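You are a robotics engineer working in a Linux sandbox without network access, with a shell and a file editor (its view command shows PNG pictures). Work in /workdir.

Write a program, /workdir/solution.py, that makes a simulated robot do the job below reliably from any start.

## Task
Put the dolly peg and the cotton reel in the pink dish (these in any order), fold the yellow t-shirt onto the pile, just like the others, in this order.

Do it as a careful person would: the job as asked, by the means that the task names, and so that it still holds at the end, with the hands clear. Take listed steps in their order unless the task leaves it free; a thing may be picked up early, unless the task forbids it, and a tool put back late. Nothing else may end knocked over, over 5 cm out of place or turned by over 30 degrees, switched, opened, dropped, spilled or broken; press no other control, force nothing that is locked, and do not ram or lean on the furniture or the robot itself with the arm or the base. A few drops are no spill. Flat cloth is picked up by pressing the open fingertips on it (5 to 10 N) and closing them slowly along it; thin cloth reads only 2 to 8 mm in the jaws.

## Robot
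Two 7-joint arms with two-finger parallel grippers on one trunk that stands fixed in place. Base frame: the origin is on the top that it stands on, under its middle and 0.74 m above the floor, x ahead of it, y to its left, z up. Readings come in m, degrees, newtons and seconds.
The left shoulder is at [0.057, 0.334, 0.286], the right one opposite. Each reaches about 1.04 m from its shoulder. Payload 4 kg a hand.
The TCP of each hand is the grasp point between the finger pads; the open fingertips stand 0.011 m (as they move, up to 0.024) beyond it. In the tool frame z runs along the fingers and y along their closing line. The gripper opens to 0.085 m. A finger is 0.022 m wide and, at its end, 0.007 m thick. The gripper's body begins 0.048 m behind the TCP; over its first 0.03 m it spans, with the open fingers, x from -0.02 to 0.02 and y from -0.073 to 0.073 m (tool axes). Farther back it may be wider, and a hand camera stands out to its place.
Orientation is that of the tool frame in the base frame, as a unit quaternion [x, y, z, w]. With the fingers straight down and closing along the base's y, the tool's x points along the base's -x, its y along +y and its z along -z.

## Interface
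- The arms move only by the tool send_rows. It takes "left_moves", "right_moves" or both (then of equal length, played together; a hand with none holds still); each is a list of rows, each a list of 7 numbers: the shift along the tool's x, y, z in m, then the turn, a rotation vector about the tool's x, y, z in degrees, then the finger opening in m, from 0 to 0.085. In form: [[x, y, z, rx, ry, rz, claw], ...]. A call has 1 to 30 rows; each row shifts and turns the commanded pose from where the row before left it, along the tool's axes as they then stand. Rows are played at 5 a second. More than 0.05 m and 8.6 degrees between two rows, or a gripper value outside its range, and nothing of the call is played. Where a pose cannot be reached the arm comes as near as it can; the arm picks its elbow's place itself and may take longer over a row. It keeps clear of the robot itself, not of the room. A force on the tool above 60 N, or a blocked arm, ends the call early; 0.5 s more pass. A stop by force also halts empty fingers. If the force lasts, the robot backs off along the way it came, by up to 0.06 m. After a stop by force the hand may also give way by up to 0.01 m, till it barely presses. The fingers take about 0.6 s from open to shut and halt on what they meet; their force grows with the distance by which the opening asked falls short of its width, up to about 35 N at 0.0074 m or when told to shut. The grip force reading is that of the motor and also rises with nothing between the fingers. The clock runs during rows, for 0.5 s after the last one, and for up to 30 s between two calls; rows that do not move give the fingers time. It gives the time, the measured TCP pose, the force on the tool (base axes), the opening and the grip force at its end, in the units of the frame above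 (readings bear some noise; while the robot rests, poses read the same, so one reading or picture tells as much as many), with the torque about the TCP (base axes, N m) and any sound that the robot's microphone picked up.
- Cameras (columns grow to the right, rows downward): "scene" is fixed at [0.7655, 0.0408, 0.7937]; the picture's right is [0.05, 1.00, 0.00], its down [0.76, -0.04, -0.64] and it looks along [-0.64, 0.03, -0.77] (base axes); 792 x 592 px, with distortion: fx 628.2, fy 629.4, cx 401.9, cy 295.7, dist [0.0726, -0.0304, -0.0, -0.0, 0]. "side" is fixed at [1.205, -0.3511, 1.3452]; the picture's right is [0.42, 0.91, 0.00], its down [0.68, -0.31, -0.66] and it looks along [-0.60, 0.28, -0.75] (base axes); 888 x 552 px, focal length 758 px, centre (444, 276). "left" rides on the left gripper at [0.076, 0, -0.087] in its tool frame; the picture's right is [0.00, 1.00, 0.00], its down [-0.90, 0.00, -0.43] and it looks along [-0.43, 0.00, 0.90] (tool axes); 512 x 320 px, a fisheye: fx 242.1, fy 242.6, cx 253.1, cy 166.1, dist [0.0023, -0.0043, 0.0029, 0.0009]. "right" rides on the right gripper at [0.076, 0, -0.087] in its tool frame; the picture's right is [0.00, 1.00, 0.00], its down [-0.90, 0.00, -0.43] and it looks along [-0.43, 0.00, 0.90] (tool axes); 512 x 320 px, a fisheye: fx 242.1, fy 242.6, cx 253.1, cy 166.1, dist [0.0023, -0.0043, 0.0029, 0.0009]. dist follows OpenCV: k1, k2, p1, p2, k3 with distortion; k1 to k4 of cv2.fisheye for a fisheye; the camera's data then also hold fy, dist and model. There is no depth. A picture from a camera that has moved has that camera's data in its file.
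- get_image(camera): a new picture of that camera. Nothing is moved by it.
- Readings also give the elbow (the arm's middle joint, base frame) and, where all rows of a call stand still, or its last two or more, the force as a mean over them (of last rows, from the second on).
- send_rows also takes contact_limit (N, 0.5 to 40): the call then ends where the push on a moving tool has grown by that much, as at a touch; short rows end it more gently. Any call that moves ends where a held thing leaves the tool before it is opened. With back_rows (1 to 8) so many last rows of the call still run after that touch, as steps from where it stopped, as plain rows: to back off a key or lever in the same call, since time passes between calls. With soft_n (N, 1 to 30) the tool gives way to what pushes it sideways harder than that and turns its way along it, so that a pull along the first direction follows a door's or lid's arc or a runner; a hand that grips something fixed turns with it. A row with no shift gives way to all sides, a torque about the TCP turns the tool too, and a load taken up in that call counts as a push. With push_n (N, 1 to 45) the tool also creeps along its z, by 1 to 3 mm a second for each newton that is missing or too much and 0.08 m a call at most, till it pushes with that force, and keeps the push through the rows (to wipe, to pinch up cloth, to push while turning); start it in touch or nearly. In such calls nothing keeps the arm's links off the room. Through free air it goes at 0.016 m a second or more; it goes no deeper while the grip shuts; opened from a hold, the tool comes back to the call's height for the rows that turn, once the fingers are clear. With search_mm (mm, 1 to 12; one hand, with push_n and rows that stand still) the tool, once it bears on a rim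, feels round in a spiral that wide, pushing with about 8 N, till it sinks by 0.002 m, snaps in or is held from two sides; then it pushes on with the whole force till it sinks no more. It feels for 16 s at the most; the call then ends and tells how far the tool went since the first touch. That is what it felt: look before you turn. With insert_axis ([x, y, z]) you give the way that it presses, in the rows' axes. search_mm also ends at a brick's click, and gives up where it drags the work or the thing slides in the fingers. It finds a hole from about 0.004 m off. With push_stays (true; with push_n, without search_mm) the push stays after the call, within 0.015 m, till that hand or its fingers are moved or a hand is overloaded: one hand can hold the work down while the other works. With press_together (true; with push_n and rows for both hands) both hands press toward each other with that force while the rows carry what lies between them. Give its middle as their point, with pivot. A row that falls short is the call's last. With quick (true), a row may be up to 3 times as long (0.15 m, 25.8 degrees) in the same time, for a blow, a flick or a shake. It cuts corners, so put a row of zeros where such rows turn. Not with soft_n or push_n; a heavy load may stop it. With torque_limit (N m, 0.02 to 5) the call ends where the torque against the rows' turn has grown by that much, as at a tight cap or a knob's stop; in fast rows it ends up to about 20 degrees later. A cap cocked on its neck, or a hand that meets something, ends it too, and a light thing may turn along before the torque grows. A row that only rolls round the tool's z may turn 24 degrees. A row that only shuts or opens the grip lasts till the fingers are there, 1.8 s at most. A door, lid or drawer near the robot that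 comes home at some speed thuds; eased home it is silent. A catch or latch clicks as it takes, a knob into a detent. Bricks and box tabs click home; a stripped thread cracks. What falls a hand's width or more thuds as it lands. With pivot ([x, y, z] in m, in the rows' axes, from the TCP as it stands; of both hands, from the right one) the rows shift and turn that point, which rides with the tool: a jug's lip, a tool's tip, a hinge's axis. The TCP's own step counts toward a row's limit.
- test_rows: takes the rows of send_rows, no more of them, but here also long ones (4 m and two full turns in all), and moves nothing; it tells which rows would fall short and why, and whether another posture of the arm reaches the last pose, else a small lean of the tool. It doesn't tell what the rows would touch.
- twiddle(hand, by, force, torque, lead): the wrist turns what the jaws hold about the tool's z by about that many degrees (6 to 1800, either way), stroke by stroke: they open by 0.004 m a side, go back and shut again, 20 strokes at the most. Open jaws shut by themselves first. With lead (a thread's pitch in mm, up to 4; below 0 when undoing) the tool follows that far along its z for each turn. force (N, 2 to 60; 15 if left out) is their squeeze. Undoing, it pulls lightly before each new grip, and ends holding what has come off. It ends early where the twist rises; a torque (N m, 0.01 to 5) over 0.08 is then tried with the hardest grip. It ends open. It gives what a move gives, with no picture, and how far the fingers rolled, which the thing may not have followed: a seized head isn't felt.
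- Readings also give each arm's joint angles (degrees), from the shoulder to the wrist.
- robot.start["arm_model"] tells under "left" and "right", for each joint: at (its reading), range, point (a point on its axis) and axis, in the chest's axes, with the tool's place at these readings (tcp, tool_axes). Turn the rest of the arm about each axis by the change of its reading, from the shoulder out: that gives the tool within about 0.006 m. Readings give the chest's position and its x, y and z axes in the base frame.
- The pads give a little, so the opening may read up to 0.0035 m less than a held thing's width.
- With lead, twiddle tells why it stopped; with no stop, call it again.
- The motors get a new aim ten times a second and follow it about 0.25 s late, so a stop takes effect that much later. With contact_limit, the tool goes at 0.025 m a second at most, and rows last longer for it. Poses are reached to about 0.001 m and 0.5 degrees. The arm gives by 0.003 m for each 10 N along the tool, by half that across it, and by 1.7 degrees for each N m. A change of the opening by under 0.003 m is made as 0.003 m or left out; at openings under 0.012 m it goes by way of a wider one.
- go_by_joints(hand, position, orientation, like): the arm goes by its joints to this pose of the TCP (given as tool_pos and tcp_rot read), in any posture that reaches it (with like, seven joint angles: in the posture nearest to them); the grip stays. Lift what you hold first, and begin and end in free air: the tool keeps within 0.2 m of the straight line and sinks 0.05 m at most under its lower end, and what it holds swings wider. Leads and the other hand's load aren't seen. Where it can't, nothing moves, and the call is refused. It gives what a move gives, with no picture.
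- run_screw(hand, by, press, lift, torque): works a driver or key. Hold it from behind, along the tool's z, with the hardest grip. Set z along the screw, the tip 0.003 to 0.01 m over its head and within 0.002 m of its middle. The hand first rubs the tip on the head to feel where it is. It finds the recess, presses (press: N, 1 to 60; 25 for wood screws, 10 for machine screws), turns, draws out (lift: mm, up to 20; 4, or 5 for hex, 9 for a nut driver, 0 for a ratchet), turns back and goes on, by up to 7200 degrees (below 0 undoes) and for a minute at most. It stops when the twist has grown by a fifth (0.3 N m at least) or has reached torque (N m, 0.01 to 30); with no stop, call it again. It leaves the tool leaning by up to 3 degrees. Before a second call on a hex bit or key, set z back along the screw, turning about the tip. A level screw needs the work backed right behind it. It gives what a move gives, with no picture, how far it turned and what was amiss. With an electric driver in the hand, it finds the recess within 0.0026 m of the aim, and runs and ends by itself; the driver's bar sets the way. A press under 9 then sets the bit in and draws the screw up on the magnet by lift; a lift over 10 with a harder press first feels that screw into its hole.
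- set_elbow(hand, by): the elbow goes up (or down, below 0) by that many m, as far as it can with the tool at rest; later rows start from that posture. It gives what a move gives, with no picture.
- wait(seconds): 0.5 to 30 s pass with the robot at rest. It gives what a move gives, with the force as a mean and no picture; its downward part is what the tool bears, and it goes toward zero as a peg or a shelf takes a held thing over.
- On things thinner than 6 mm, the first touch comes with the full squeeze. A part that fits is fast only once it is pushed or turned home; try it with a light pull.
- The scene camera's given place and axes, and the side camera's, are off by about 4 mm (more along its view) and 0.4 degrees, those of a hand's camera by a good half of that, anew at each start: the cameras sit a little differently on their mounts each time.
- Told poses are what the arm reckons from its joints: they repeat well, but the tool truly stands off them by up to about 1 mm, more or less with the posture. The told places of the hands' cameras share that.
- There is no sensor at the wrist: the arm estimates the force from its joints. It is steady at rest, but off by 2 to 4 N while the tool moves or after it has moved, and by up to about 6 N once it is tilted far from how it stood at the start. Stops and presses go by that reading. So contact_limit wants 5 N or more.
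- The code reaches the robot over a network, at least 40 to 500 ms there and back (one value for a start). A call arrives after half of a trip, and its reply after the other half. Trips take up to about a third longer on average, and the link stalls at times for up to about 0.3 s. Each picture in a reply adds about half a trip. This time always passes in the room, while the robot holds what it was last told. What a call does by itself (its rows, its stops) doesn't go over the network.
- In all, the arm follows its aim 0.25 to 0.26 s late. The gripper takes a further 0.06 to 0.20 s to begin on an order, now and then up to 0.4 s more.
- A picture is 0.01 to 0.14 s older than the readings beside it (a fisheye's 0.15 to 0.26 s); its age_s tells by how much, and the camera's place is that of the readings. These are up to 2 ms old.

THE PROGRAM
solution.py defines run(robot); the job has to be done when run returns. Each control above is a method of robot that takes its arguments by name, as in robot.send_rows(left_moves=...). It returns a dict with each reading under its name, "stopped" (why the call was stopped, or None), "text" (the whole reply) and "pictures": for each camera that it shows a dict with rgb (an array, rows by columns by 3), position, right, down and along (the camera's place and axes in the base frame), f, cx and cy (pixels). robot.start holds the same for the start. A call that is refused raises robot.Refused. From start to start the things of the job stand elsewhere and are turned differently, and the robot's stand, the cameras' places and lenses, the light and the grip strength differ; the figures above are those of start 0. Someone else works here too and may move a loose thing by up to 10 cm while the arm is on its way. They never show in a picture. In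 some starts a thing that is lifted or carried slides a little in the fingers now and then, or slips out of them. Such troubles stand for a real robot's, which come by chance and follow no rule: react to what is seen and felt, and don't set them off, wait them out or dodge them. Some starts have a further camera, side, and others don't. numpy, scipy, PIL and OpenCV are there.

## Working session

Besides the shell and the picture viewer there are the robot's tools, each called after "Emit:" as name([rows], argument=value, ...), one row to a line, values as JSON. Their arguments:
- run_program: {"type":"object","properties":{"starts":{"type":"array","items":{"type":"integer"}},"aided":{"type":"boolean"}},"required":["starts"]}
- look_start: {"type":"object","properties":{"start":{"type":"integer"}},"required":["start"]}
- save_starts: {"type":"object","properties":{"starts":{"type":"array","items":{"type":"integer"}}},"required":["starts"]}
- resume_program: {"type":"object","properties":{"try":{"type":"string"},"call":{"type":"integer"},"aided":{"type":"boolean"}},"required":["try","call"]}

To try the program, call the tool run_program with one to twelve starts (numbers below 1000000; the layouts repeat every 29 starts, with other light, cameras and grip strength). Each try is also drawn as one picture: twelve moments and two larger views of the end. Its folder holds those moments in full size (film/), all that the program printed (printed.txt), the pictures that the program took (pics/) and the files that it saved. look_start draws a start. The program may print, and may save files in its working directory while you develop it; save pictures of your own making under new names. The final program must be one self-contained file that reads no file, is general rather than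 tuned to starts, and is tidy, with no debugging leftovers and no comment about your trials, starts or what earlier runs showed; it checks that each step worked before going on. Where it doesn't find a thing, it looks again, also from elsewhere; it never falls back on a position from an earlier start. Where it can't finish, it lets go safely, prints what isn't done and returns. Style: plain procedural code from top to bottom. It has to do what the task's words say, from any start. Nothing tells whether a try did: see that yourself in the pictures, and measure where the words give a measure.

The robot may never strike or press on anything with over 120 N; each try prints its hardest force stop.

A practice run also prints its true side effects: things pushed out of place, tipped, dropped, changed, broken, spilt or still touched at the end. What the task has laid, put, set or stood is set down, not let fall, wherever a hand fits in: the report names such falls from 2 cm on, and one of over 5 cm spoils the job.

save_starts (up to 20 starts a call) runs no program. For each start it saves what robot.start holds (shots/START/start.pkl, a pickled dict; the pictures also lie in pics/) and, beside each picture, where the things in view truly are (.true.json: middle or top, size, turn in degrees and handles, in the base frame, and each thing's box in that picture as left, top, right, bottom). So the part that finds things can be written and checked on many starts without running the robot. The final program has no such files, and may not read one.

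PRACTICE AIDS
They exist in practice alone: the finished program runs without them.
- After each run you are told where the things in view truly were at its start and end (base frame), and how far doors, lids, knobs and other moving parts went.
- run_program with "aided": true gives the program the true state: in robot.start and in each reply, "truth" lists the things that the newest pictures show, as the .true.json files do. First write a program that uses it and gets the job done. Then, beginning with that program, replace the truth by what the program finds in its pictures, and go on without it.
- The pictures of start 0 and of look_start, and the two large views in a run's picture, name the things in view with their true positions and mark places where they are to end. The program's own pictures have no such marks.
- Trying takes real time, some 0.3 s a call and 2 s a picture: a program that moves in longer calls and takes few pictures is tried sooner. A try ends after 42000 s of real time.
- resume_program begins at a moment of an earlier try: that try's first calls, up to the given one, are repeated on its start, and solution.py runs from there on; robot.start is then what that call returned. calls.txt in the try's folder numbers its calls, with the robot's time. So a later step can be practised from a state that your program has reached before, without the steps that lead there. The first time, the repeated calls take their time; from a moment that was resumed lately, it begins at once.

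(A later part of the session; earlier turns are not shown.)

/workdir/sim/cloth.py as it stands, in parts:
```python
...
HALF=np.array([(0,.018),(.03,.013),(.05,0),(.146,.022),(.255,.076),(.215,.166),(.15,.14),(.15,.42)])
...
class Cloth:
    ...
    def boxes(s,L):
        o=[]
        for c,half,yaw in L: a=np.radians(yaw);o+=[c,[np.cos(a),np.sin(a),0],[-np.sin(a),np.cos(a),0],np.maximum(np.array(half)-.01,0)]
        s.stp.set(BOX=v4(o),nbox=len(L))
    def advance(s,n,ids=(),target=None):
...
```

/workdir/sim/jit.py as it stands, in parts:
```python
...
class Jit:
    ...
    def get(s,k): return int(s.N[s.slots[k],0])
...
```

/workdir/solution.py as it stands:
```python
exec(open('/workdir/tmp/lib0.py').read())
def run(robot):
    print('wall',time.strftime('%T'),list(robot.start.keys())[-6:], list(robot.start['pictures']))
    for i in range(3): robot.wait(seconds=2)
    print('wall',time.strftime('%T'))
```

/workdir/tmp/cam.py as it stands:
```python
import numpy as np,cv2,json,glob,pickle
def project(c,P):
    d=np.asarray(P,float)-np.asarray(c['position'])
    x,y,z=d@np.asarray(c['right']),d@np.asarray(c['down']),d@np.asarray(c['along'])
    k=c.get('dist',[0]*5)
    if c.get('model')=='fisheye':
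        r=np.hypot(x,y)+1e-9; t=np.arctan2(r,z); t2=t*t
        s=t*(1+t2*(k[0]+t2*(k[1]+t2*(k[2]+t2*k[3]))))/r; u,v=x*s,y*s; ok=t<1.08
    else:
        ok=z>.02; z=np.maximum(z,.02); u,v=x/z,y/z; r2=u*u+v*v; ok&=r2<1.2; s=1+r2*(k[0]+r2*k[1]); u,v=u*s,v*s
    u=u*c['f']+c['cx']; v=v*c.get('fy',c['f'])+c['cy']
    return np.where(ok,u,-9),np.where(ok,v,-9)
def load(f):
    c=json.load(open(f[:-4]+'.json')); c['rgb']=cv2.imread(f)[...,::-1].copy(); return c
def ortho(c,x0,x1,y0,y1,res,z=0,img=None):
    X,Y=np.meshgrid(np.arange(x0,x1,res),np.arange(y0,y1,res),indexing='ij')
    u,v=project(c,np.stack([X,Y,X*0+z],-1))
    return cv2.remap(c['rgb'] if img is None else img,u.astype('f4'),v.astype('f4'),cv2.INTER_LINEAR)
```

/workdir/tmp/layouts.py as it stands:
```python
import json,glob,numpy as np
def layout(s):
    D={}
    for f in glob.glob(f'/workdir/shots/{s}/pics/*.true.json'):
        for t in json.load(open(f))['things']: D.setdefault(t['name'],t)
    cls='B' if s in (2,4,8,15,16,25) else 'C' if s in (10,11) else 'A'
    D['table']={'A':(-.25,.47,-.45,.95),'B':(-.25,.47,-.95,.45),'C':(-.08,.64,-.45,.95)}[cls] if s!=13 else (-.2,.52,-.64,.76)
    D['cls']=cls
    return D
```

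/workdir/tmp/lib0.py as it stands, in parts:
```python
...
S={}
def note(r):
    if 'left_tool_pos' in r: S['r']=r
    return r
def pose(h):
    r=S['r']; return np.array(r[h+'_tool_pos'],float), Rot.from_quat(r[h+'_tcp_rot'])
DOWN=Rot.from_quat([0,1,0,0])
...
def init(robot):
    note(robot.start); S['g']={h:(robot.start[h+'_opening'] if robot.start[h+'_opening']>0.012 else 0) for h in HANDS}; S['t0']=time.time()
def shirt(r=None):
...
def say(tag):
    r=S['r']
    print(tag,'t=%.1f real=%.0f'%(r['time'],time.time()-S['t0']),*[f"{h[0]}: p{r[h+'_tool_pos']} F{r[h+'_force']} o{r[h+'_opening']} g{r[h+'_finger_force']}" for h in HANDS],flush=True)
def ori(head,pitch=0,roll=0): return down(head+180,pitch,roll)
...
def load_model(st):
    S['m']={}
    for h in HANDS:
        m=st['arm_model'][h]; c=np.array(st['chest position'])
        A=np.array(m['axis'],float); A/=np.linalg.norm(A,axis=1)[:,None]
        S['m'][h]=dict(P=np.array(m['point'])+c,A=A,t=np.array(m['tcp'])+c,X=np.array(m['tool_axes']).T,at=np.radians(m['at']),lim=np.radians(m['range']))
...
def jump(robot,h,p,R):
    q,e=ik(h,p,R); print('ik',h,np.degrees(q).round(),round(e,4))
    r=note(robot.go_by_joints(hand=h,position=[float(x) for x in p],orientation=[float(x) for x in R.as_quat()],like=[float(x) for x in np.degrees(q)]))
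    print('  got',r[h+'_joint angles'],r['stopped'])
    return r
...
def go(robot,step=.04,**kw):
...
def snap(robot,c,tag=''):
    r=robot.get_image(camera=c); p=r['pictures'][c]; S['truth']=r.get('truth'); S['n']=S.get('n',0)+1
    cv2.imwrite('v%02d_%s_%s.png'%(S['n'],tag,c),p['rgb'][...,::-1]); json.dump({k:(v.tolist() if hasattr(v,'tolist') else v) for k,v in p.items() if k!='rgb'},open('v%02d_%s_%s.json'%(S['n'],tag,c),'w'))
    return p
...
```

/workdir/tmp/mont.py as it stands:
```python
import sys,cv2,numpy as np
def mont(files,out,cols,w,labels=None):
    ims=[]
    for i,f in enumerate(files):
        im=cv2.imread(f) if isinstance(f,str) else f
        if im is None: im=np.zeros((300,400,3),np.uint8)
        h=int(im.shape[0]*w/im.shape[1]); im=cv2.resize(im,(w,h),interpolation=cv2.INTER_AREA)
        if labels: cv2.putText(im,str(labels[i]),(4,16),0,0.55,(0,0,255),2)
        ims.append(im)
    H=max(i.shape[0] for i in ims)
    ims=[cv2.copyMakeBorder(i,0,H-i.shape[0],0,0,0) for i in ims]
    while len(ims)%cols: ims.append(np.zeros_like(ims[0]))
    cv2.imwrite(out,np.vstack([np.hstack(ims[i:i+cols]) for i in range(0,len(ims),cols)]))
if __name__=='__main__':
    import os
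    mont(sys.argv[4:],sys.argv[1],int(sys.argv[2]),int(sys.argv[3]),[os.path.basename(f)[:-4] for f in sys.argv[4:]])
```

View /workdir/tmp/a.png

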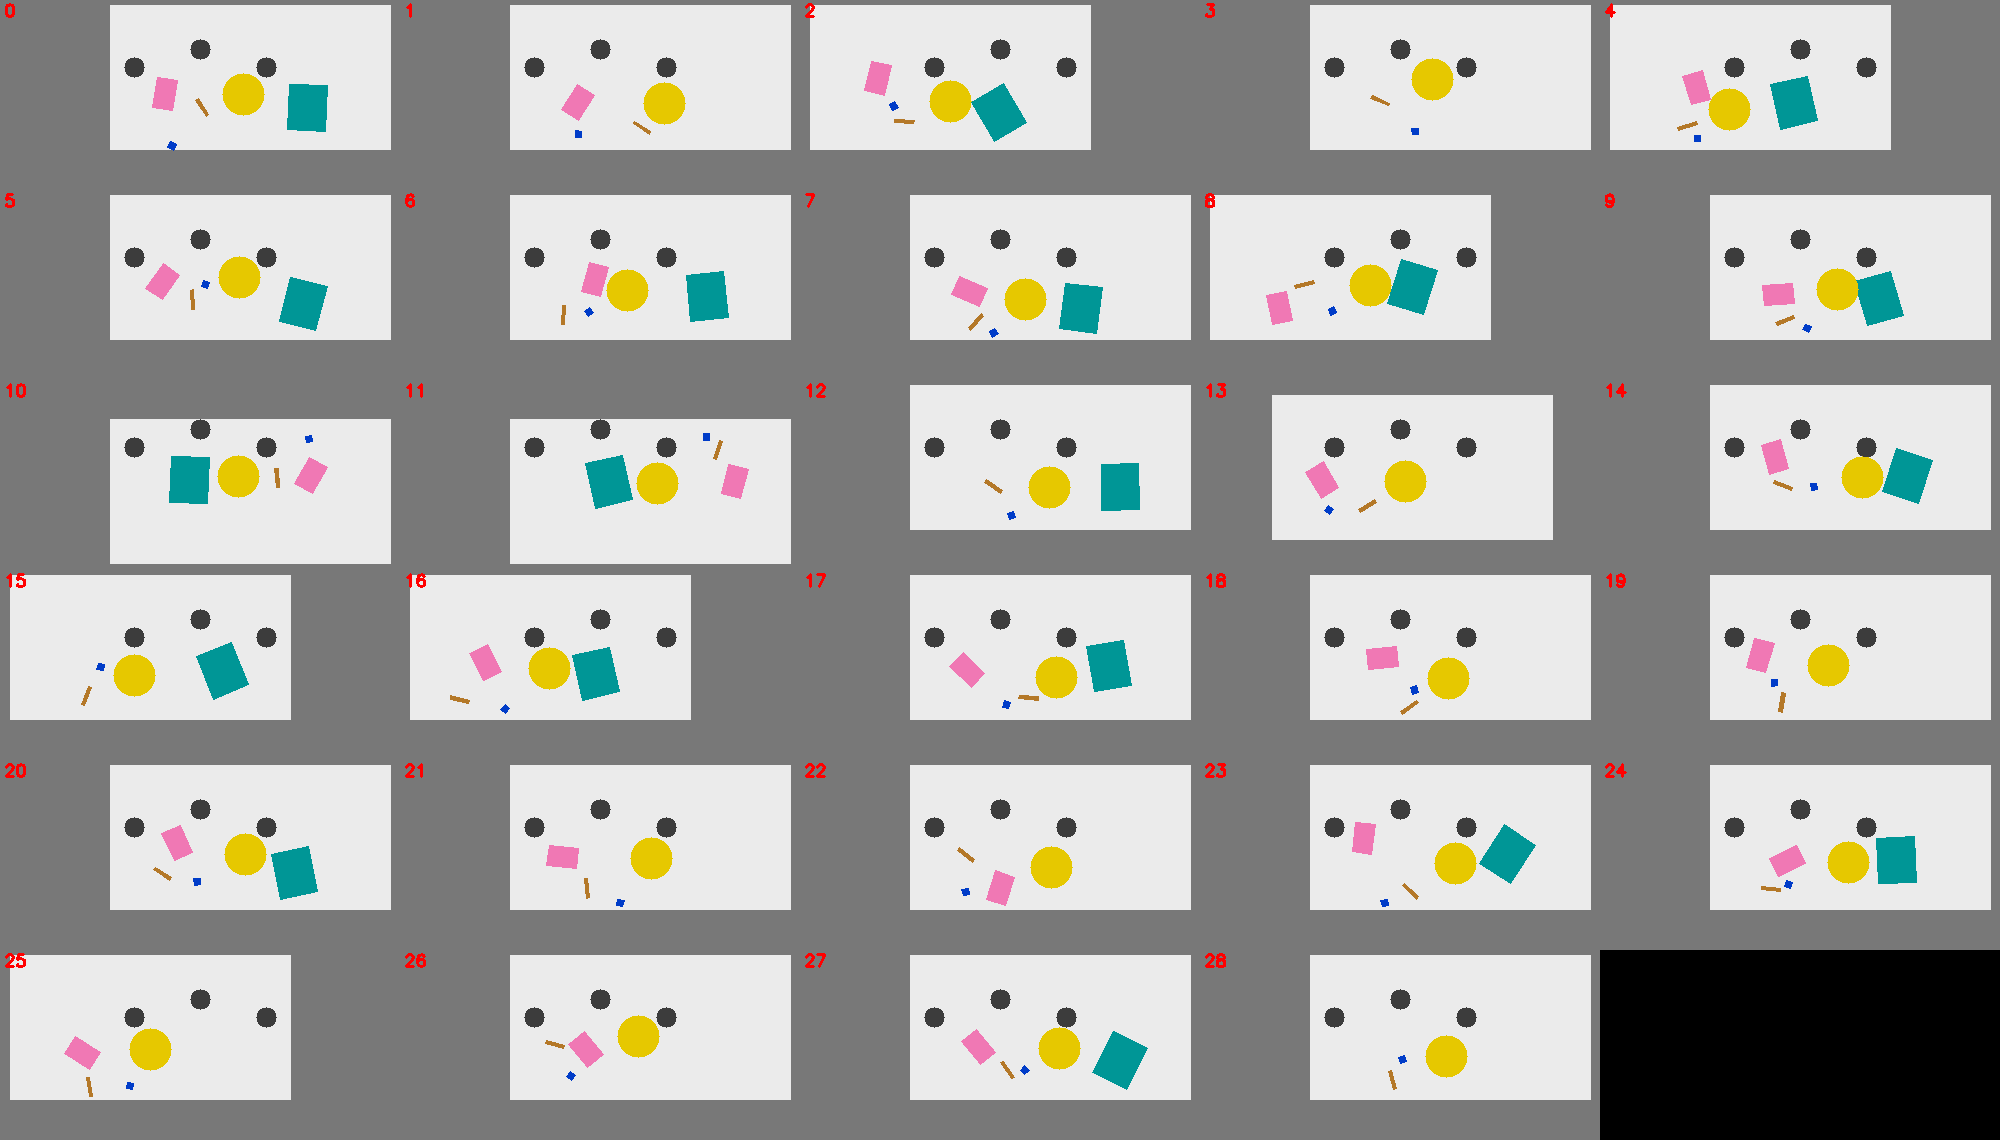

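```bash
cd /workdir; python - <<'E'
import sys,glob
sys.path.insert(0,'tmp')
from mont import mont
fs=['runs/006_start42/v03_laid_left.png','runs/006_start158/v03_laid_left.png','runs/005_start2/pics/005_left.png','runs/005_start2/pics/006_right.png']
mont(fs,'tmp/a.png',2,768,fs)
fs=[f'runs/006_start{s}/v08_laid2_scene.png' for s in (42,71,129,158,187,216,245,274)]
mont(fs,'tmp/b.png',4,500,[f[9:18] for f in fs])
E
```

```text
(no output)
```

View /workdir/tmp/a.png

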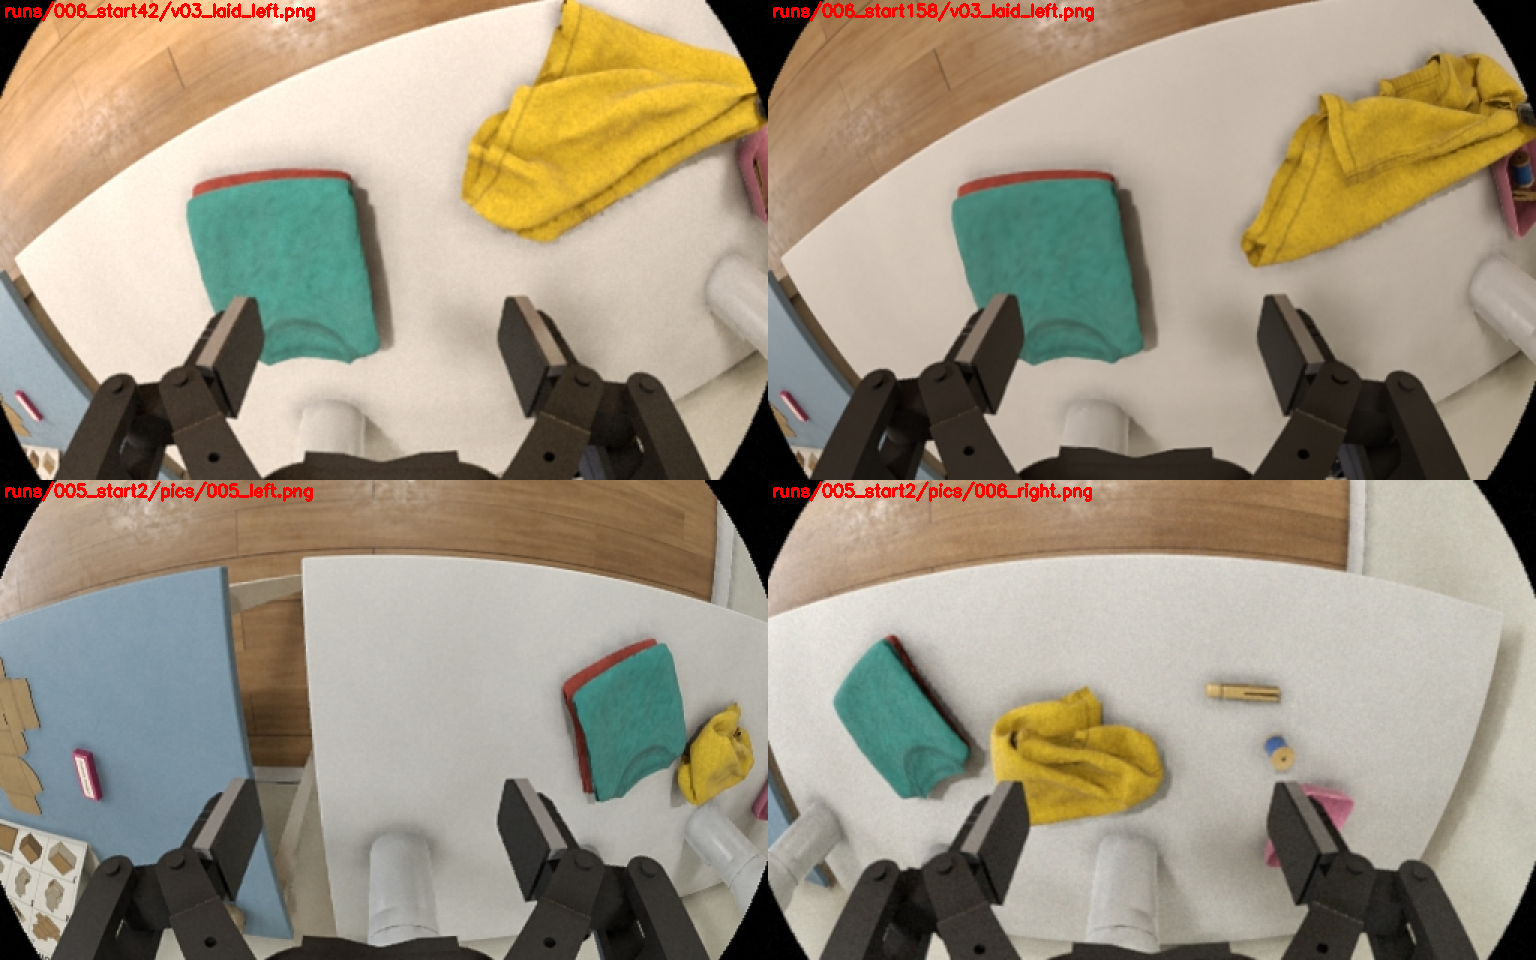

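View /workdir/tmp/b.png

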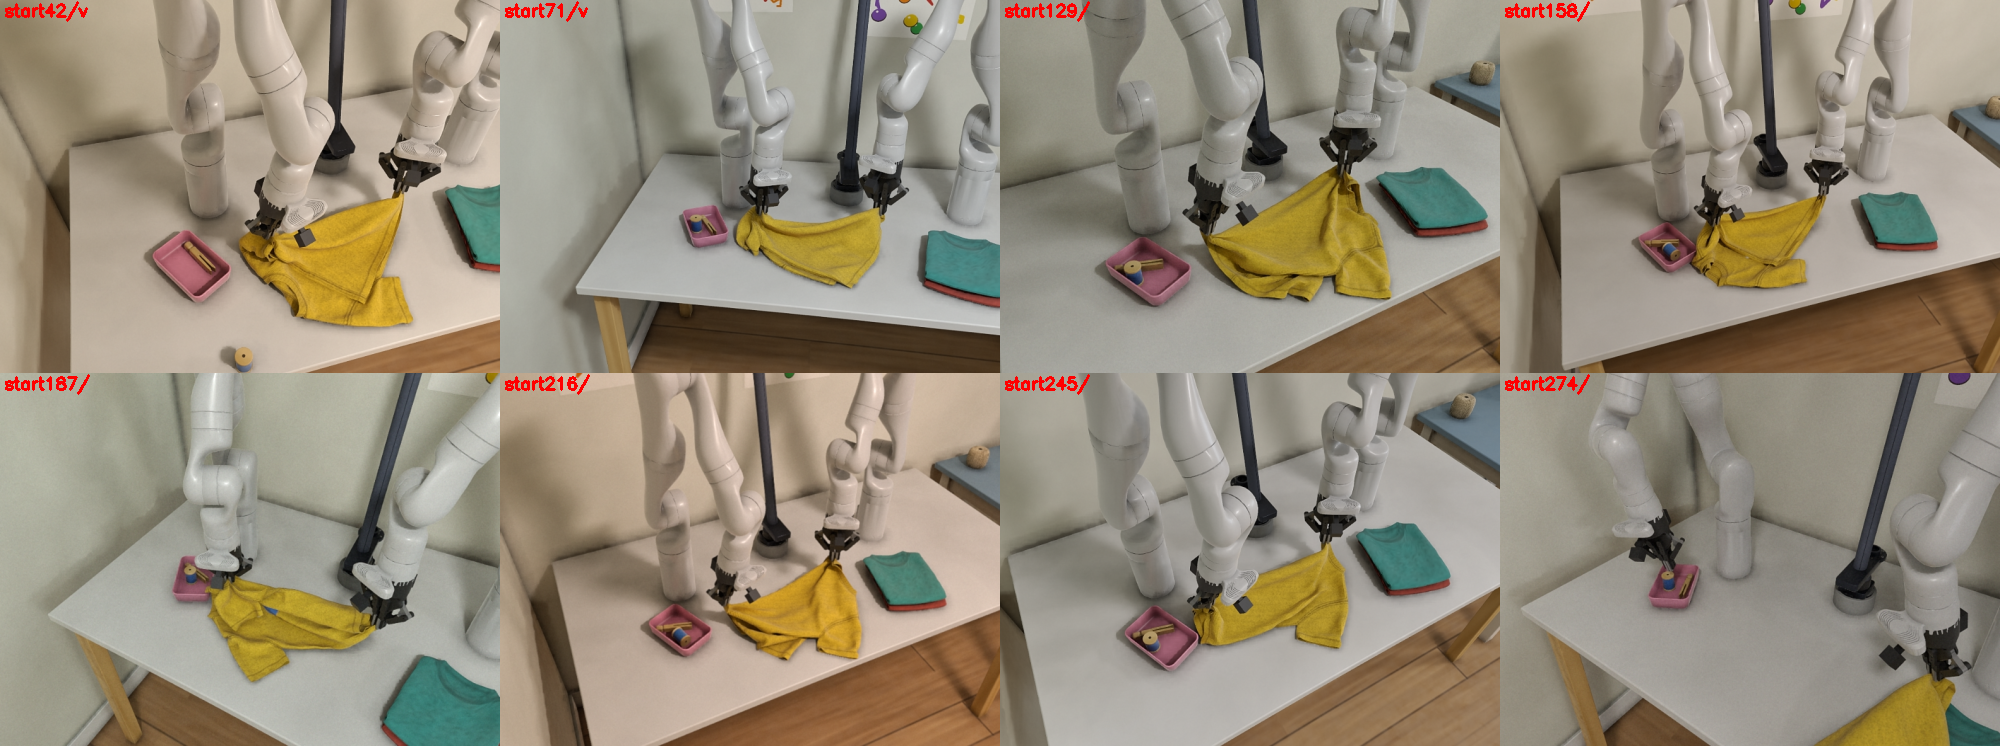

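```bash
cd /workdir; python - <<'E'
import sys,glob,cv2,numpy as np
sys.path.insert(0,'tmp')
from mont import mont
from cam import *
ims=[]
for s,n in ((42,'v08_laid2_scene'),(158,'v08_laid2_scene'),(158,'v07_laid2_side'),(216,'v08_laid2_scene'),(100,'v08_laid2_scene'),(245,'v08_laid2_scene')):
    c=load(f'runs/006_start{s}/{n}.png'); ims.append(ortho(c,.12,.56,-.36,.2,.0008,.005)[...,::-1].copy())
mont(ims,'tmp/a.png',3,660,[42,158,158,216,100,245])
E
```

```text
(no output)
```

View /workdir/tmp/a.png

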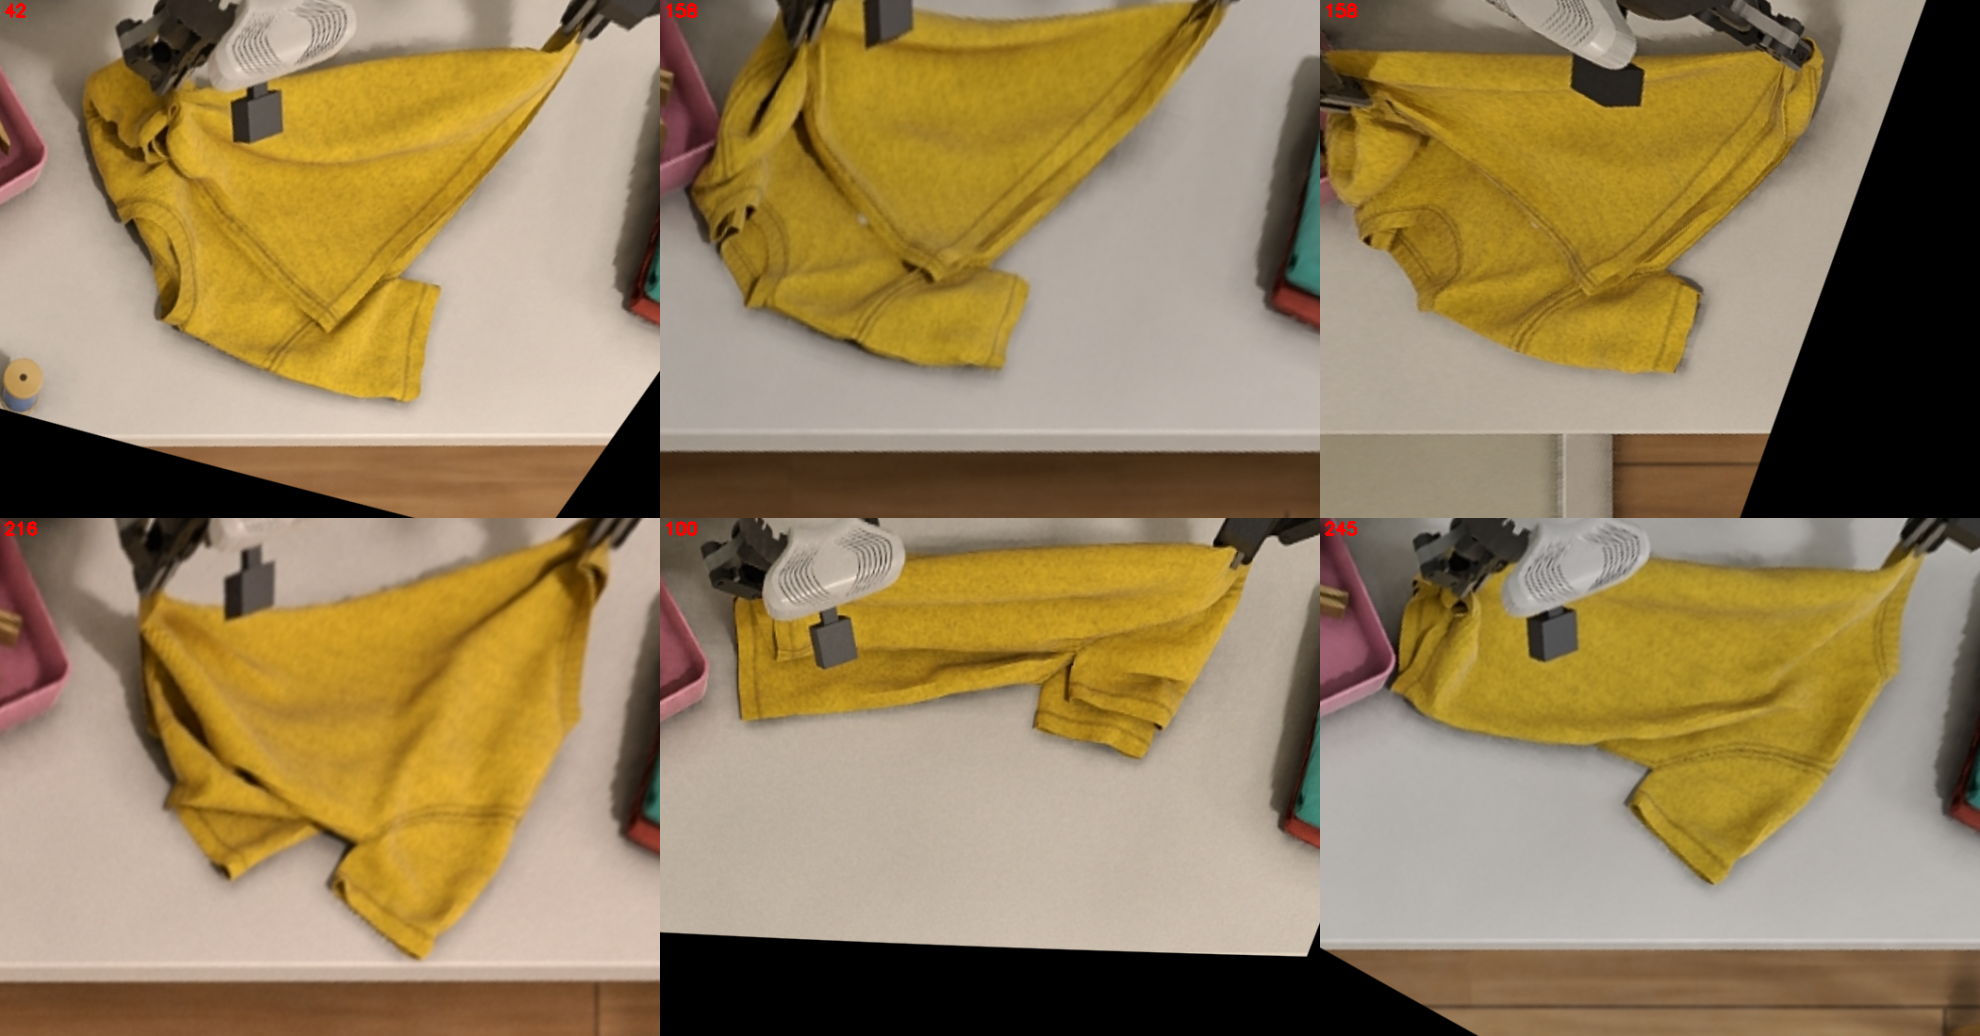

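```bash
cd /workdir; cat > sim/mock.py <<'E'
import sys,os,pickle,copy,time,numpy as np,cv2
sys.path[:0]=['/workdir/sim','/workdir/tmp']
from scipy.spatial.transform import Rotation as Rot
from cloth import Cloth,draw,HALF
from cam import project
from layouts import layout
HANDS=('left','right')
class Refused(Exception): pass
def ext(w): return np.interp(w,[0,.02,.04,.06,.085],[.024,.0238,.0225,.019,.011])
def boxmesh(c,half,yaw):
    a=np.radians(yaw);R=np.array([[np.cos(a),-np.sin(a),0],[np.sin(a),np.cos(a),0],[0,0,1]]);return obox(np.array(c),R,half)
def obox(c,R,half):
    o=[]
    for k in range(3):
        for s in(-1,1):
            q=np.zeros((4,3));q[:,k]=s;q[:,(k+1)%3]=[1,1,-1,-1];q[:,(k+2)%3]=[1,-1,-1,1];q=c+(q*half)@R.T;o+=[q[[0,1,2]],q[[0,2,3]]]
    return np.array(o)
class Mock:
    Refused=Refused
    def __init__(s,n=13,c=.017,mut=.6,muc=.6,seed=0,state=None,out='/workdir/tmp/mock',quiet=False):
        s.rng=np.random.RandomState(seed);s.out=out;s.quiet=quiet;s.st=st=pickle.load(open(f'/workdir/shots/{n%29}/start.pkl','rb'));s.L=L=layout(n%29)
        s.cl=Cloth(c,mut,muc);s.t=0;s.film=[];s.calls=0
        s.p={h:np.array(st[h+'_tool_pos'],float) for h in HANDS};s.R={h:Rot.from_quat(st[h+'_tcp_rot']) for h in HANDS};s.w={h:.085 for h in HANDS};s.g={h:None for h in HANDS};s.w0={h:.085 for h in HANDS}
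        t=L['table'];s.tab=([(t[0]+t[1])/2,(t[2]+t[3])/2,-.02],[(t[1]-t[0])/2,(t[3]-t[2])/2,.02],0)
        P=L['folded teal t-shirt'];s.pile=([*P['centre'][:2],.021],[.0945,.1145,.021],P['yaw'])
        s.cl.boxes([s.tab,s.pile]+[([.06,y,0],[.045,.045,.3],0) for y in(.33,-.33)]+[([-.03,0,0],[.045,.045,.3],0)])
        if state is not None: s.cl.X[:,:3]=state
        s.start=dict(st);s.start.update(s.read())
    def flat(s,origin,yaw,up=1):
        a=np.radians(yaw);v=np.array([np.cos(a),np.sin(a)]);u=up*np.array([v[1],-v[0]]);s.cl.X[:,:2]=origin+s.cl.U[:,:1]*u+s.cl.U[:,1:]*v;s.cl.X[:,2]=.002;s.cl.V[:]=0
    def truth(s):
        X=s.cl.X[:,:3].astype(float);a=s.cl.at
        T=[dict(name='yellow t-shirt',centre=X.mean(0).round(3).tolist(),own_corners=X[[a(.15,.42),a(-.15,.42),a(-.255,.076),a(.255,.076)]].round(3).tolist(),neck=X[a(0,.018)].round(3).tolist(),lies_open=0,top_z=float(X[:,2].max()))]
        return T+[v for k,v in s.L.items() if isinstance(v,dict) and 'yellow' not in k]
    def read(s,stopped=None):
        r=dict(time=round(s.t,2),stopped=stopped,text='',pictures={},truth=s.truth())
        for h in HANDS:
            r.update({h+'_tool_pos':s.p[h].round(4).tolist(),h+'_tcp_rot':s.R[h].as_quat().round(4).tolist(),h+'_force':[0,0,0],h+'_opening':max(s.w[h],.004 if s.g[h] else 0),h+'_finger_force':20.,h+'_joint angles':[0]*7,h+'_elbow':[0,0,0]})
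        return r
    def tip(s,h): return s.p[h]+s.R[h].apply([0,0,ext(s.w[h])])
    def catch(s,h):
        X=s.cl.X[:,:3].astype(float);tip=s.tip(h);y=s.R[h].apply([0,1,0]);x=np.cross(y,[0,0,-1]);w=s.w[h]
        d=X-tip;a,b=d@x,d@y;k=np.where((abs(a)<.0135)&(abs(b)<w/2+.004)&(d[:,2]>-.012)&(d[:,2]<.05))[0]
        if len(k): s.g[h]=dict(ids=k,a=a[k],b=b[k],z=X[k,2]-X[k,2].min(),w=w,loc=s.R[h].inv().apply(d[k]),R=s.R[h],x=x,y=y)
    def held(s,h):
        g=s.g[h];half=g['w']/2+.004;f=np.clip(s.w[h]/g['w'],0,1);b=g['b'];lay=np.minimum(g['z'],.012)
        q=g['a'][:,None]*g['x']+(b*max(f,.12)+np.sign(b)*lay*.4*(1-f))[:,None]*g['y'];q[:,2]=(half-abs(b))*np.sqrt(1-f*f)+g['z']*f+lay*(1-f)*.5
        return s.tip(h)+s.R[h].apply(g['R'].inv().apply(q))
    def run(s,T,goal):
        n=max(1,int(round(T/.04)));P0=dict(s.p);R0=dict(s.R);W0=dict(s.w)
        for k in range(1,n+1):
            for h,(p,R,w) in goal.items():
                s.p[h]=P0[h]+(p-P0[h])*k/n;s.R[h]=R0[h]*Rot.from_rotvec((R0[h].inv()*R).as_rotvec()*k/n)
                if w<s.w[h]-1e-4 and not s.g[h] and s.w[h]>.015 and s.tip(h)[2]<.09: s.catch(h)
                if w>s.w[h] and s.w[h]>.008: s.g[h]=None
                s.w[h]+=np.clip(w-s.w[h],-.0055,.0055)
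            s.sim(10)
    def sim(s,n):
        H=[h for h in HANDS if s.g[h]];s.t+=n*.004
        if H: s.cl.advance(n,np.concatenate([s.g[h]['ids'] for h in H]),np.concatenate([s.held(h) for h in H]));s.awake=s.t
        elif s.t-getattr(s,'awake',0)<1.5: s.cl.advance(n)
    def floor(s,h):
        t=s.tip(h);c,half,yaw=s.pile;a=np.radians(yaw);d=t[:2]-c[:2]
        return .042 if abs(d@[np.cos(a),np.sin(a)])<half[0] and abs(d@[-np.sin(a),np.cos(a)])<half[1] else 0
    def send_rows(s,left_moves=None,right_moves=None,push_n=None,quick=False,**kw):
        M={h:np.array(m,float) for h,m in zip(HANDS,(left_moves,right_moves)) if m is not None};n={len(m) for m in M.values()};s.calls+=1
        if len(n)!=1 or not 1<=max(n)<=30: raise Refused('row count')
        for m in M.values():
            k=3 if quick else 1
            if np.linalg.norm(m[:,:3],axis=1).max()>.05*k or np.linalg.norm(m[:,3:6],axis=1).max()>8.6*k or m[:,6].min()<0 or m[:,6].max()>.085: raise Refused('row too long')
        if push_n:
            s.run(.3,{h:(s.p[h]+[0,0,s.floor(h)+.003-s.tip(h)[2]],s.R[h],s.w[h]) for h in M})
        for k in range(max(n)):
            goal={h:(s.p[h]+s.R[h].apply(m[k,:3]),s.R[h]*Rot.from_rotvec(np.radians(m[k,3:6])),m[k,6]) for h,m in M.items()}
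            s.run(.2,goal);s.check()
        s.run(.64,{h:(s.p[h],s.R[h],M[h][-1,6]) for h in M});s.frame()
        return s.read()
    def check(s):
        for h in HANDS:
            if s.tip(h)[2]<s.floor(h)-.006: print('  !! tip below surface',h,s.tip(h).round(3))
        if all(s.g.values()):
            a,b=(s.g[h]['ids'] for h in HANDS);d=np.linalg.norm(s.cl.U[a][:,None]-s.cl.U[b],axis=2).min();e=np.linalg.norm(s.tip('left')-s.tip('right'))
            if e>d+.035: print('  !! overstretch %.3f of %.3f'%(e,d))
    def go_by_joints(s,hand,position,orientation,like=None):
        s.p[hand]=np.array(position);s.R[hand]=Rot.from_quat(orientation);return s.read()
    def wait(s,seconds): s.run(seconds,{});return s.read()
    def mesh(s,skip=None):
        X=s.cl.X[:,:3].astype(float);T=[X[s.cl.T]];N=np.cross(T[0][:,1]-T[0][:,0],T[0][:,2]-T[0][:,0]);C=[np.tile([215,170,20.],(len(N),1))]
        def add(t,col): T.append(t);C.append(np.tile(np.array(col,float),(len(t),1)))
        for h in HANDS:
            R=s.R[h].as_matrix()
            for sg in(-1,1): add(obox(s.p[h]+R@[0,sg*(s.w[h]/2+.004),ext(s.w[h])-.035],R,[.011,.0035,.035]),(40,40,40))
            if h!=skip: add(obox(s.p[h]+R@[0,0,-.1],R,[.03,.045,.05]),(50,50,50))
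        return np.concatenate(T),np.concatenate(C)
    def render(s,c,W,H,skip=None):
        im=np.zeros((H,W,3),'u1');im[:]=(165,120,80);pos=np.array(c['position'])
        def poly(P,col):
            P=np.concatenate([np.linspace(a,b,30) for a,b in zip(P,np.roll(P,-1,0))]);d=P-pos;x,y,z=d@c['right'],d@c['down'],d@c['along']
            if c.get('model')=='fisheye': r=np.hypot(x,y)+1e-9;k=np.arctan2(r,z)/r
            else: k=1/np.maximum(z,.05)
            cv2.fillPoly(im,[(np.c_[x*k*c['f']+c['cx'],y*k*c.get('fy',c['f'])+c['cy']]*8).astype('i4')],col,8,3)
        t=s.L['table'];poly(np.array([[t[0],t[2],0],[t[1],t[2],0],[t[1],t[3],0],[t[0],t[3],0.]]),(205,205,205))
        q=boxmesh(*s.pile)[-2:];poly(np.r_[q[0],q[1][2:]],(50,160,145))
        T,C=s.mesh(skip);N=np.cross(T[:,1]-T[:,0],T[:,2]-T[:,0]);N/=np.linalg.norm(N,axis=1)[:,None]+1e-12;sh=.45+.55*abs(N@[.3,.3,.9])
        u,v=project(c,T);ok=(u!=-9).all(1);uv=(np.stack([u,v],-1)*8).astype('i4');D=(T.mean(1)-pos);D=np.linalg.norm(D,axis=1)
        for k in np.argsort(-D):
            if ok[k]: cv2.fillConvexPoly(im,uv[k],tuple(map(float,C[k]*sh[k])),8,3)
        return im
    def get_image(s,camera):
        c={k:v for k,v in s.st['pictures'][camera if camera in s.st['pictures'] else 'scene'].items() if k!='rgb'};H,W=s.st['pictures'][camera if camera in s.st['pictures'] else 'scene']['rgb'].shape[:2]
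        if camera in HANDS:
            R=s.R[camera];c.update(position=s.p[camera]+R.apply([.076,0,-.087]),right=R.apply([0,1,0]),down=R.apply([-.903,0,-.43]),along=R.apply([-.43,0,.903]))
        s.run(.3,{});c['rgb']=s.render(c,W,H,camera);return dict(pictures={camera:c},stopped=None,text='',truth=s.truth(),time=s.t)
    def view(s,centre=None,el=50,f=520):
        X=s.cl.X[:,:3].mean(0) if centre is None else np.array(centre);e=np.radians(el);al=np.array([-np.cos(e),0,-np.sin(e)])
        c=dict(position=X-al*.9,right=np.array([0,1,0.]),down=np.cross(al,[0,1,0.]),along=al,f=f,cx=200,cy=160);im=s.render(c,400,320)[...,::-1].copy()
        cv2.putText(im,'%d t=%.1f'%(s.calls,s.t),(250,14),0,.5,(255,0,0),1);return im
    def frame(s): s.film.append(s.view())
E
cat > sim/t2.py <<'E'
from mock import *
from mont import mont
exec(open('/workdir/tmp/lib0.py').read())
import lib0
def tips(robot,**kw):
    go(robot,**{h:([(np.array(p)+[0,0,.024],hd,g) for p,hd,g in W] if h in HANDS else W) for h,W in kw.items()})
def pin(robot,w=.04,**kw):
    tips(robot,**{h:[([*p,.05],hd,w),([*p,.006],hd,w)] for h,(p,hd) in kw.items()})
    note(robot.send_rows(**{h+'_moves':[[0]*6+[g] for g in (w,w/2,0)] for h in kw},push_n=8))
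    for h in kw: S['g'][h]=0
def arc(a,b,hgt,n=6,z=.012):
    a,b=np.array(a),np.array(b);return [[*(a+(b-a)*(1-np.cos(t))/2),z*t/np.pi+.003+hgt*np.sin(t)] for t in np.linspace(0,np.pi,n+1)[1:]]
def letgo(robot,hs):
    go(robot,**{h:[(None,None,.03)] for h in hs});go(robot,**{h:[(pose(h)[0]+[0,0,.1],None,None)] for h in hs})
if __name__=='__main__':
  F=[]
  for c in (.013,.017):
    m=Mock(0,c=c);m.flat([.3,-.2],90);init(m);load_model(m.start)
    jump(m,'left',[.4,.2,.2],ori(0));jump(m,'right',[.4,-.2,.2],ori(0));m.frame()
    at=lambda u,v:np.array([.3+u,-.2+v])
    for sg in(-1,1):
        a,b=at(sg*.14,.405),at(sg*.235,.09)
        pin(m,left=(a,0),right=(b,0))
        tips(m,left=[(p,0,0) for p in arc(a,at(sg*.02,.405),.05)],right=[(p,0,0) for p in arc(b,at(-sg*.05,.09),.12)]);letgo(m,HANDS)
    go(m,right=[([.3,-.35,.3],0,None)])
    a=at(0,.395);pin(m,left=(a,90));tips(m,left=[(p,90,0) for p in arc(a,at(0,.035),.15,z=.03)]);letgo(m,['left'])
    a=at(0,.045);pin(m,left=(a,90))
    tips(m,left=[([*at(0,.09),.12],90,0),([*at(0,.2),.26],60,0),([.39,.3,.34],0,0),([.39,.537,.33],0,0)])
    tips(m,left=[([.39,.537,.24],0,0),([.33,.537,.21],0,0),([.25,.537,.15],0,0),([.18,.537,.07],0,0)]);letgo(m,['left']);m.wait(1);m.film.append(m.view(el=89,f=900))
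    f=m.film;F+=[f[i] for i in (2,3,5,8,10,14,16,19,-4,-1)]
  mont(F,'/workdir/tmp/a.png',5,400)
E
python - <<'E'
import re
s=open('/workdir/tmp/layouts.py').read()
s=s.replace("    D['cls']=cls\n","    D['cls']=cls\n    if s==13: D['folded teal t-shirt']=dict(name='folded teal t-shirt',centre=[.303,.272,.031],size=[.189,.229,.021],yaw=90.)\n")
open('/workdir/tmp/layouts.py','w').write(s)
E
cd sim; time python t2.py
```

```text
ik left [ 20.  15.  -0. 111.   0.  54. -21.] 0.0
  got [0, 0, 0, 0, 0, 0, 0] None
ik right [ 20.  15.  -0. 111.   0.  54. -21.] 0.0
  got [0, 0, 0, 0, 0, 0, 0] None
  !! overstretch 0.340 of 0.292
  !! overstretch 0.340 of 0.292
  !! overstretch 0.338 of 0.292
  !! overstretch 0.337 of 0.292
  !! overstretch 0.333 of 0.292
  !! overstretch 0.330 of 0.292
ik left [ 20.  15.  -0. 111.   0.  54. -21.] 0.0
  got [0, 0, 0, 0, 0, 0, 0] None
ik right [ 20.  15.  -0. 111.   0.  54. -21.] 0.0
  got [0, 0, 0, 0, 0, 0, 0] None
  !! overstretch 0.340 of 0.292
  !! overstretch 0.340 of 0.292
  !! overstretch 0.338 of 0.292
  !! overstretch 0.337 of 0.292
  !! overstretch 0.333 of 0.292
  !! overstretch 0.330 of 0.292
real	0m47.579s
user	0m46.425s
sys	0m0.792s
```

View /workdir/tmp/a.png

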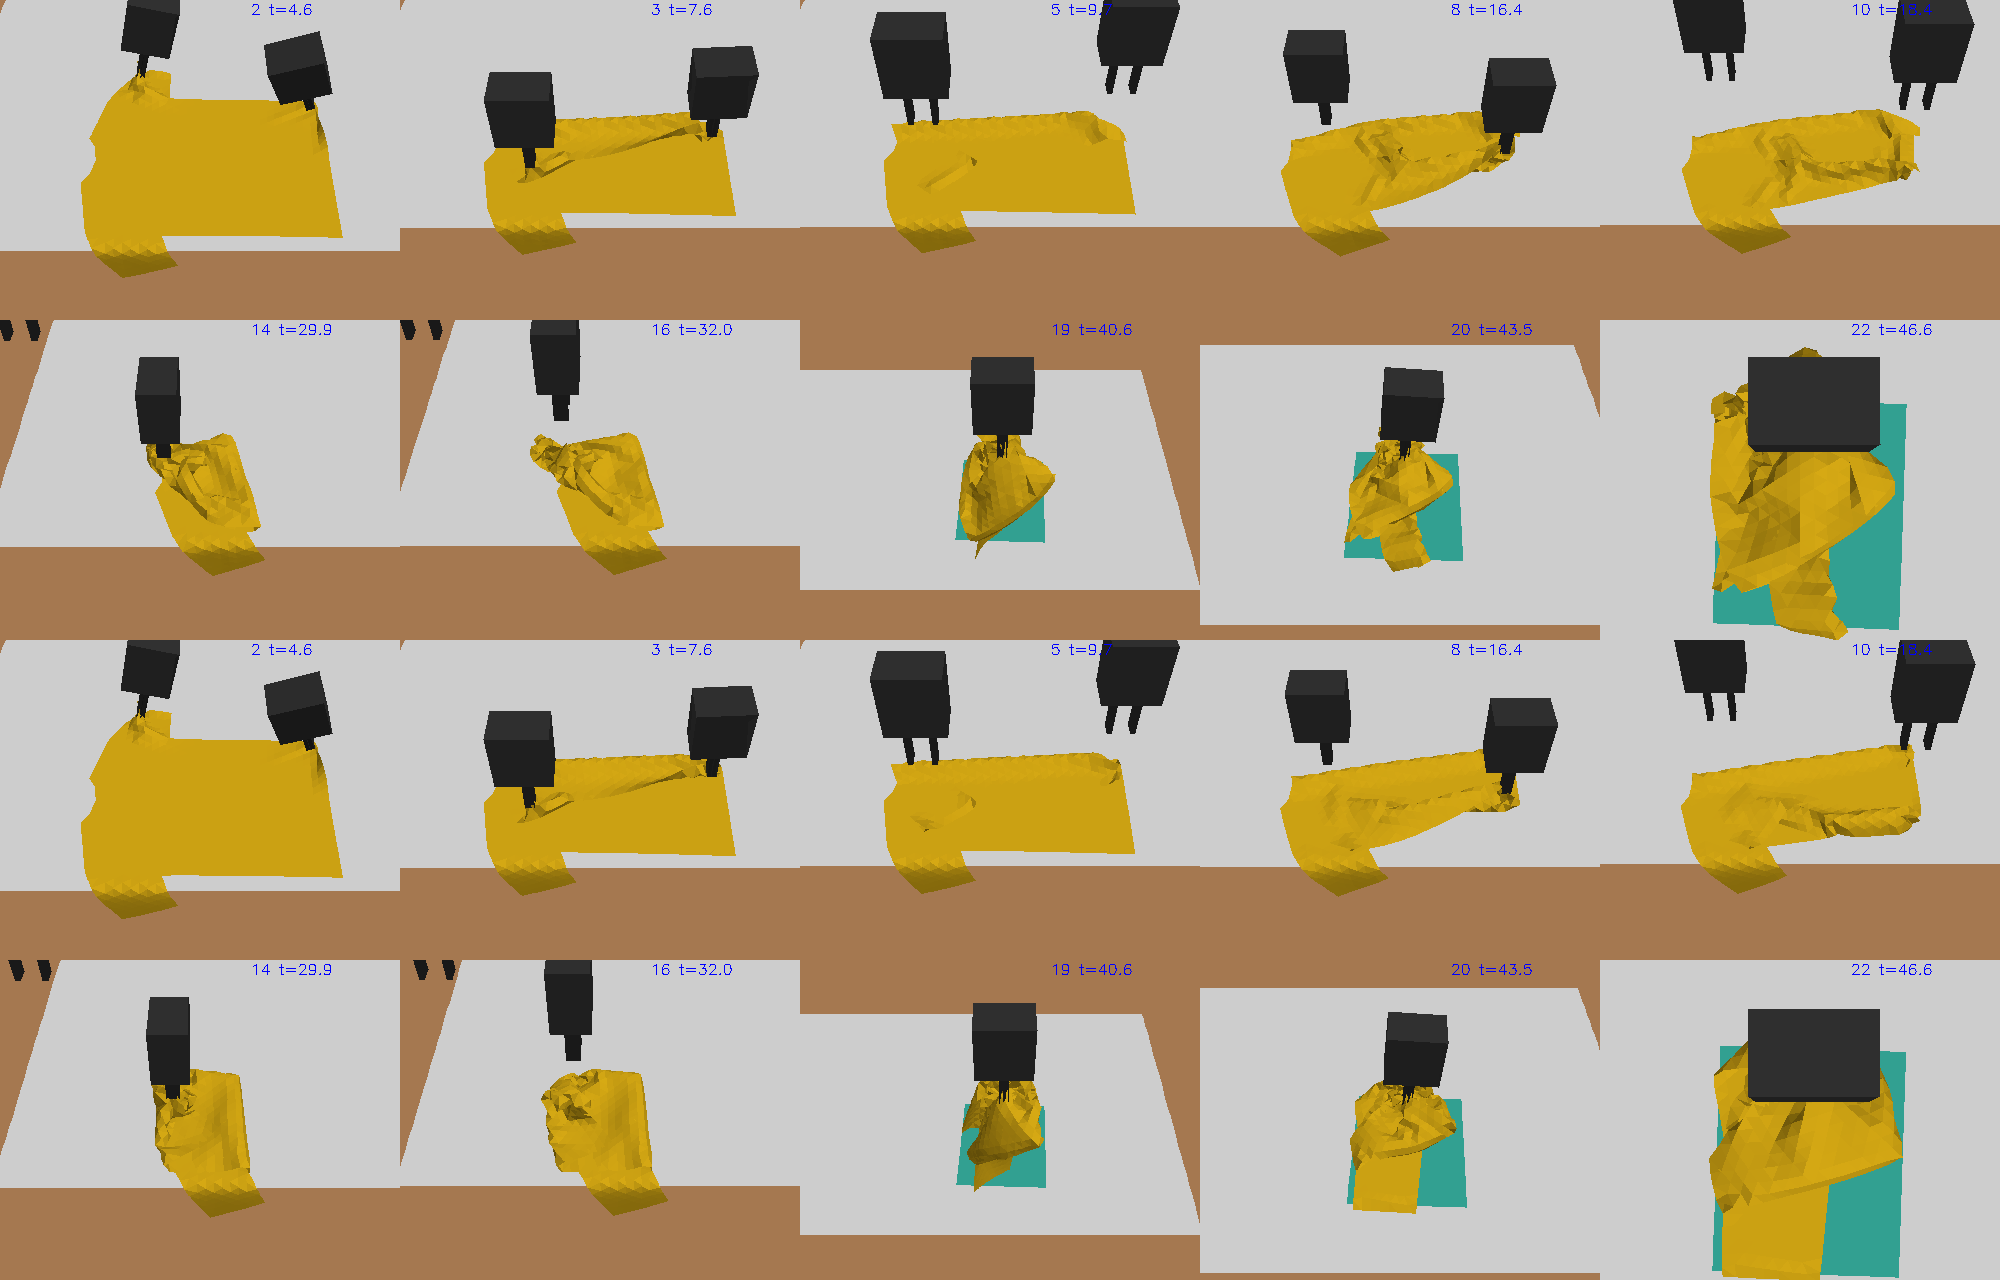

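```bash
cd /workdir; python - <<'E'
import sys,glob,cv2,numpy as np
sys.path.insert(0,'tmp')
from mont import mont
from cam import *
ims=[];ls=[]
for s in (1,2,3,10,12,22):
  for n in ('005_left','006_right'):
    c=load(f'runs/005_start{s}/pics/{n}.png'); ims.append(ortho(c,-.35,.8,-1.1,1.1,.004,0)[...,::-1].copy());ls.append(f"{s} {np.round(c['position'],2)}")
mont(ims,'tmp/a.png',3,550,ls)
E
cat runs/005_start2/solution.py | head -30
```

```text
exec(open('/workdir/tmp/lib0.py').read())
def run(robot):
    init(robot); load_model(robot.start); print('wall',time.strftime('%T'))
    L=('left',[.40,.36,.33]);R=('right',[.40,-.36,.33])
    for h,p in ((L,R) if robot.start['left_tool_pos'][1]>-robot.start['right_tool_pos'][1] or robot.start['left_tool_pos'][1]<0.1 else (R,L)):
        jump(robot,h,p,ori(0))
    for c in HANDS: robot.get_image(camera=c)
    move(robot,left=([.40,.15,.33],ori(0),None),right=([.40,-.55,.33],ori(0),None)); say('a')
    for c in HANDS: robot.get_image(camera=c)
    move(robot,left=([.40,.55,.33],ori(0),None),right=([.40,-.15,.33],ori(0),None)); say('b')
    for c in HANDS: robot.get_image(camera=c)
    print('wall',time.strftime('%T'))
```

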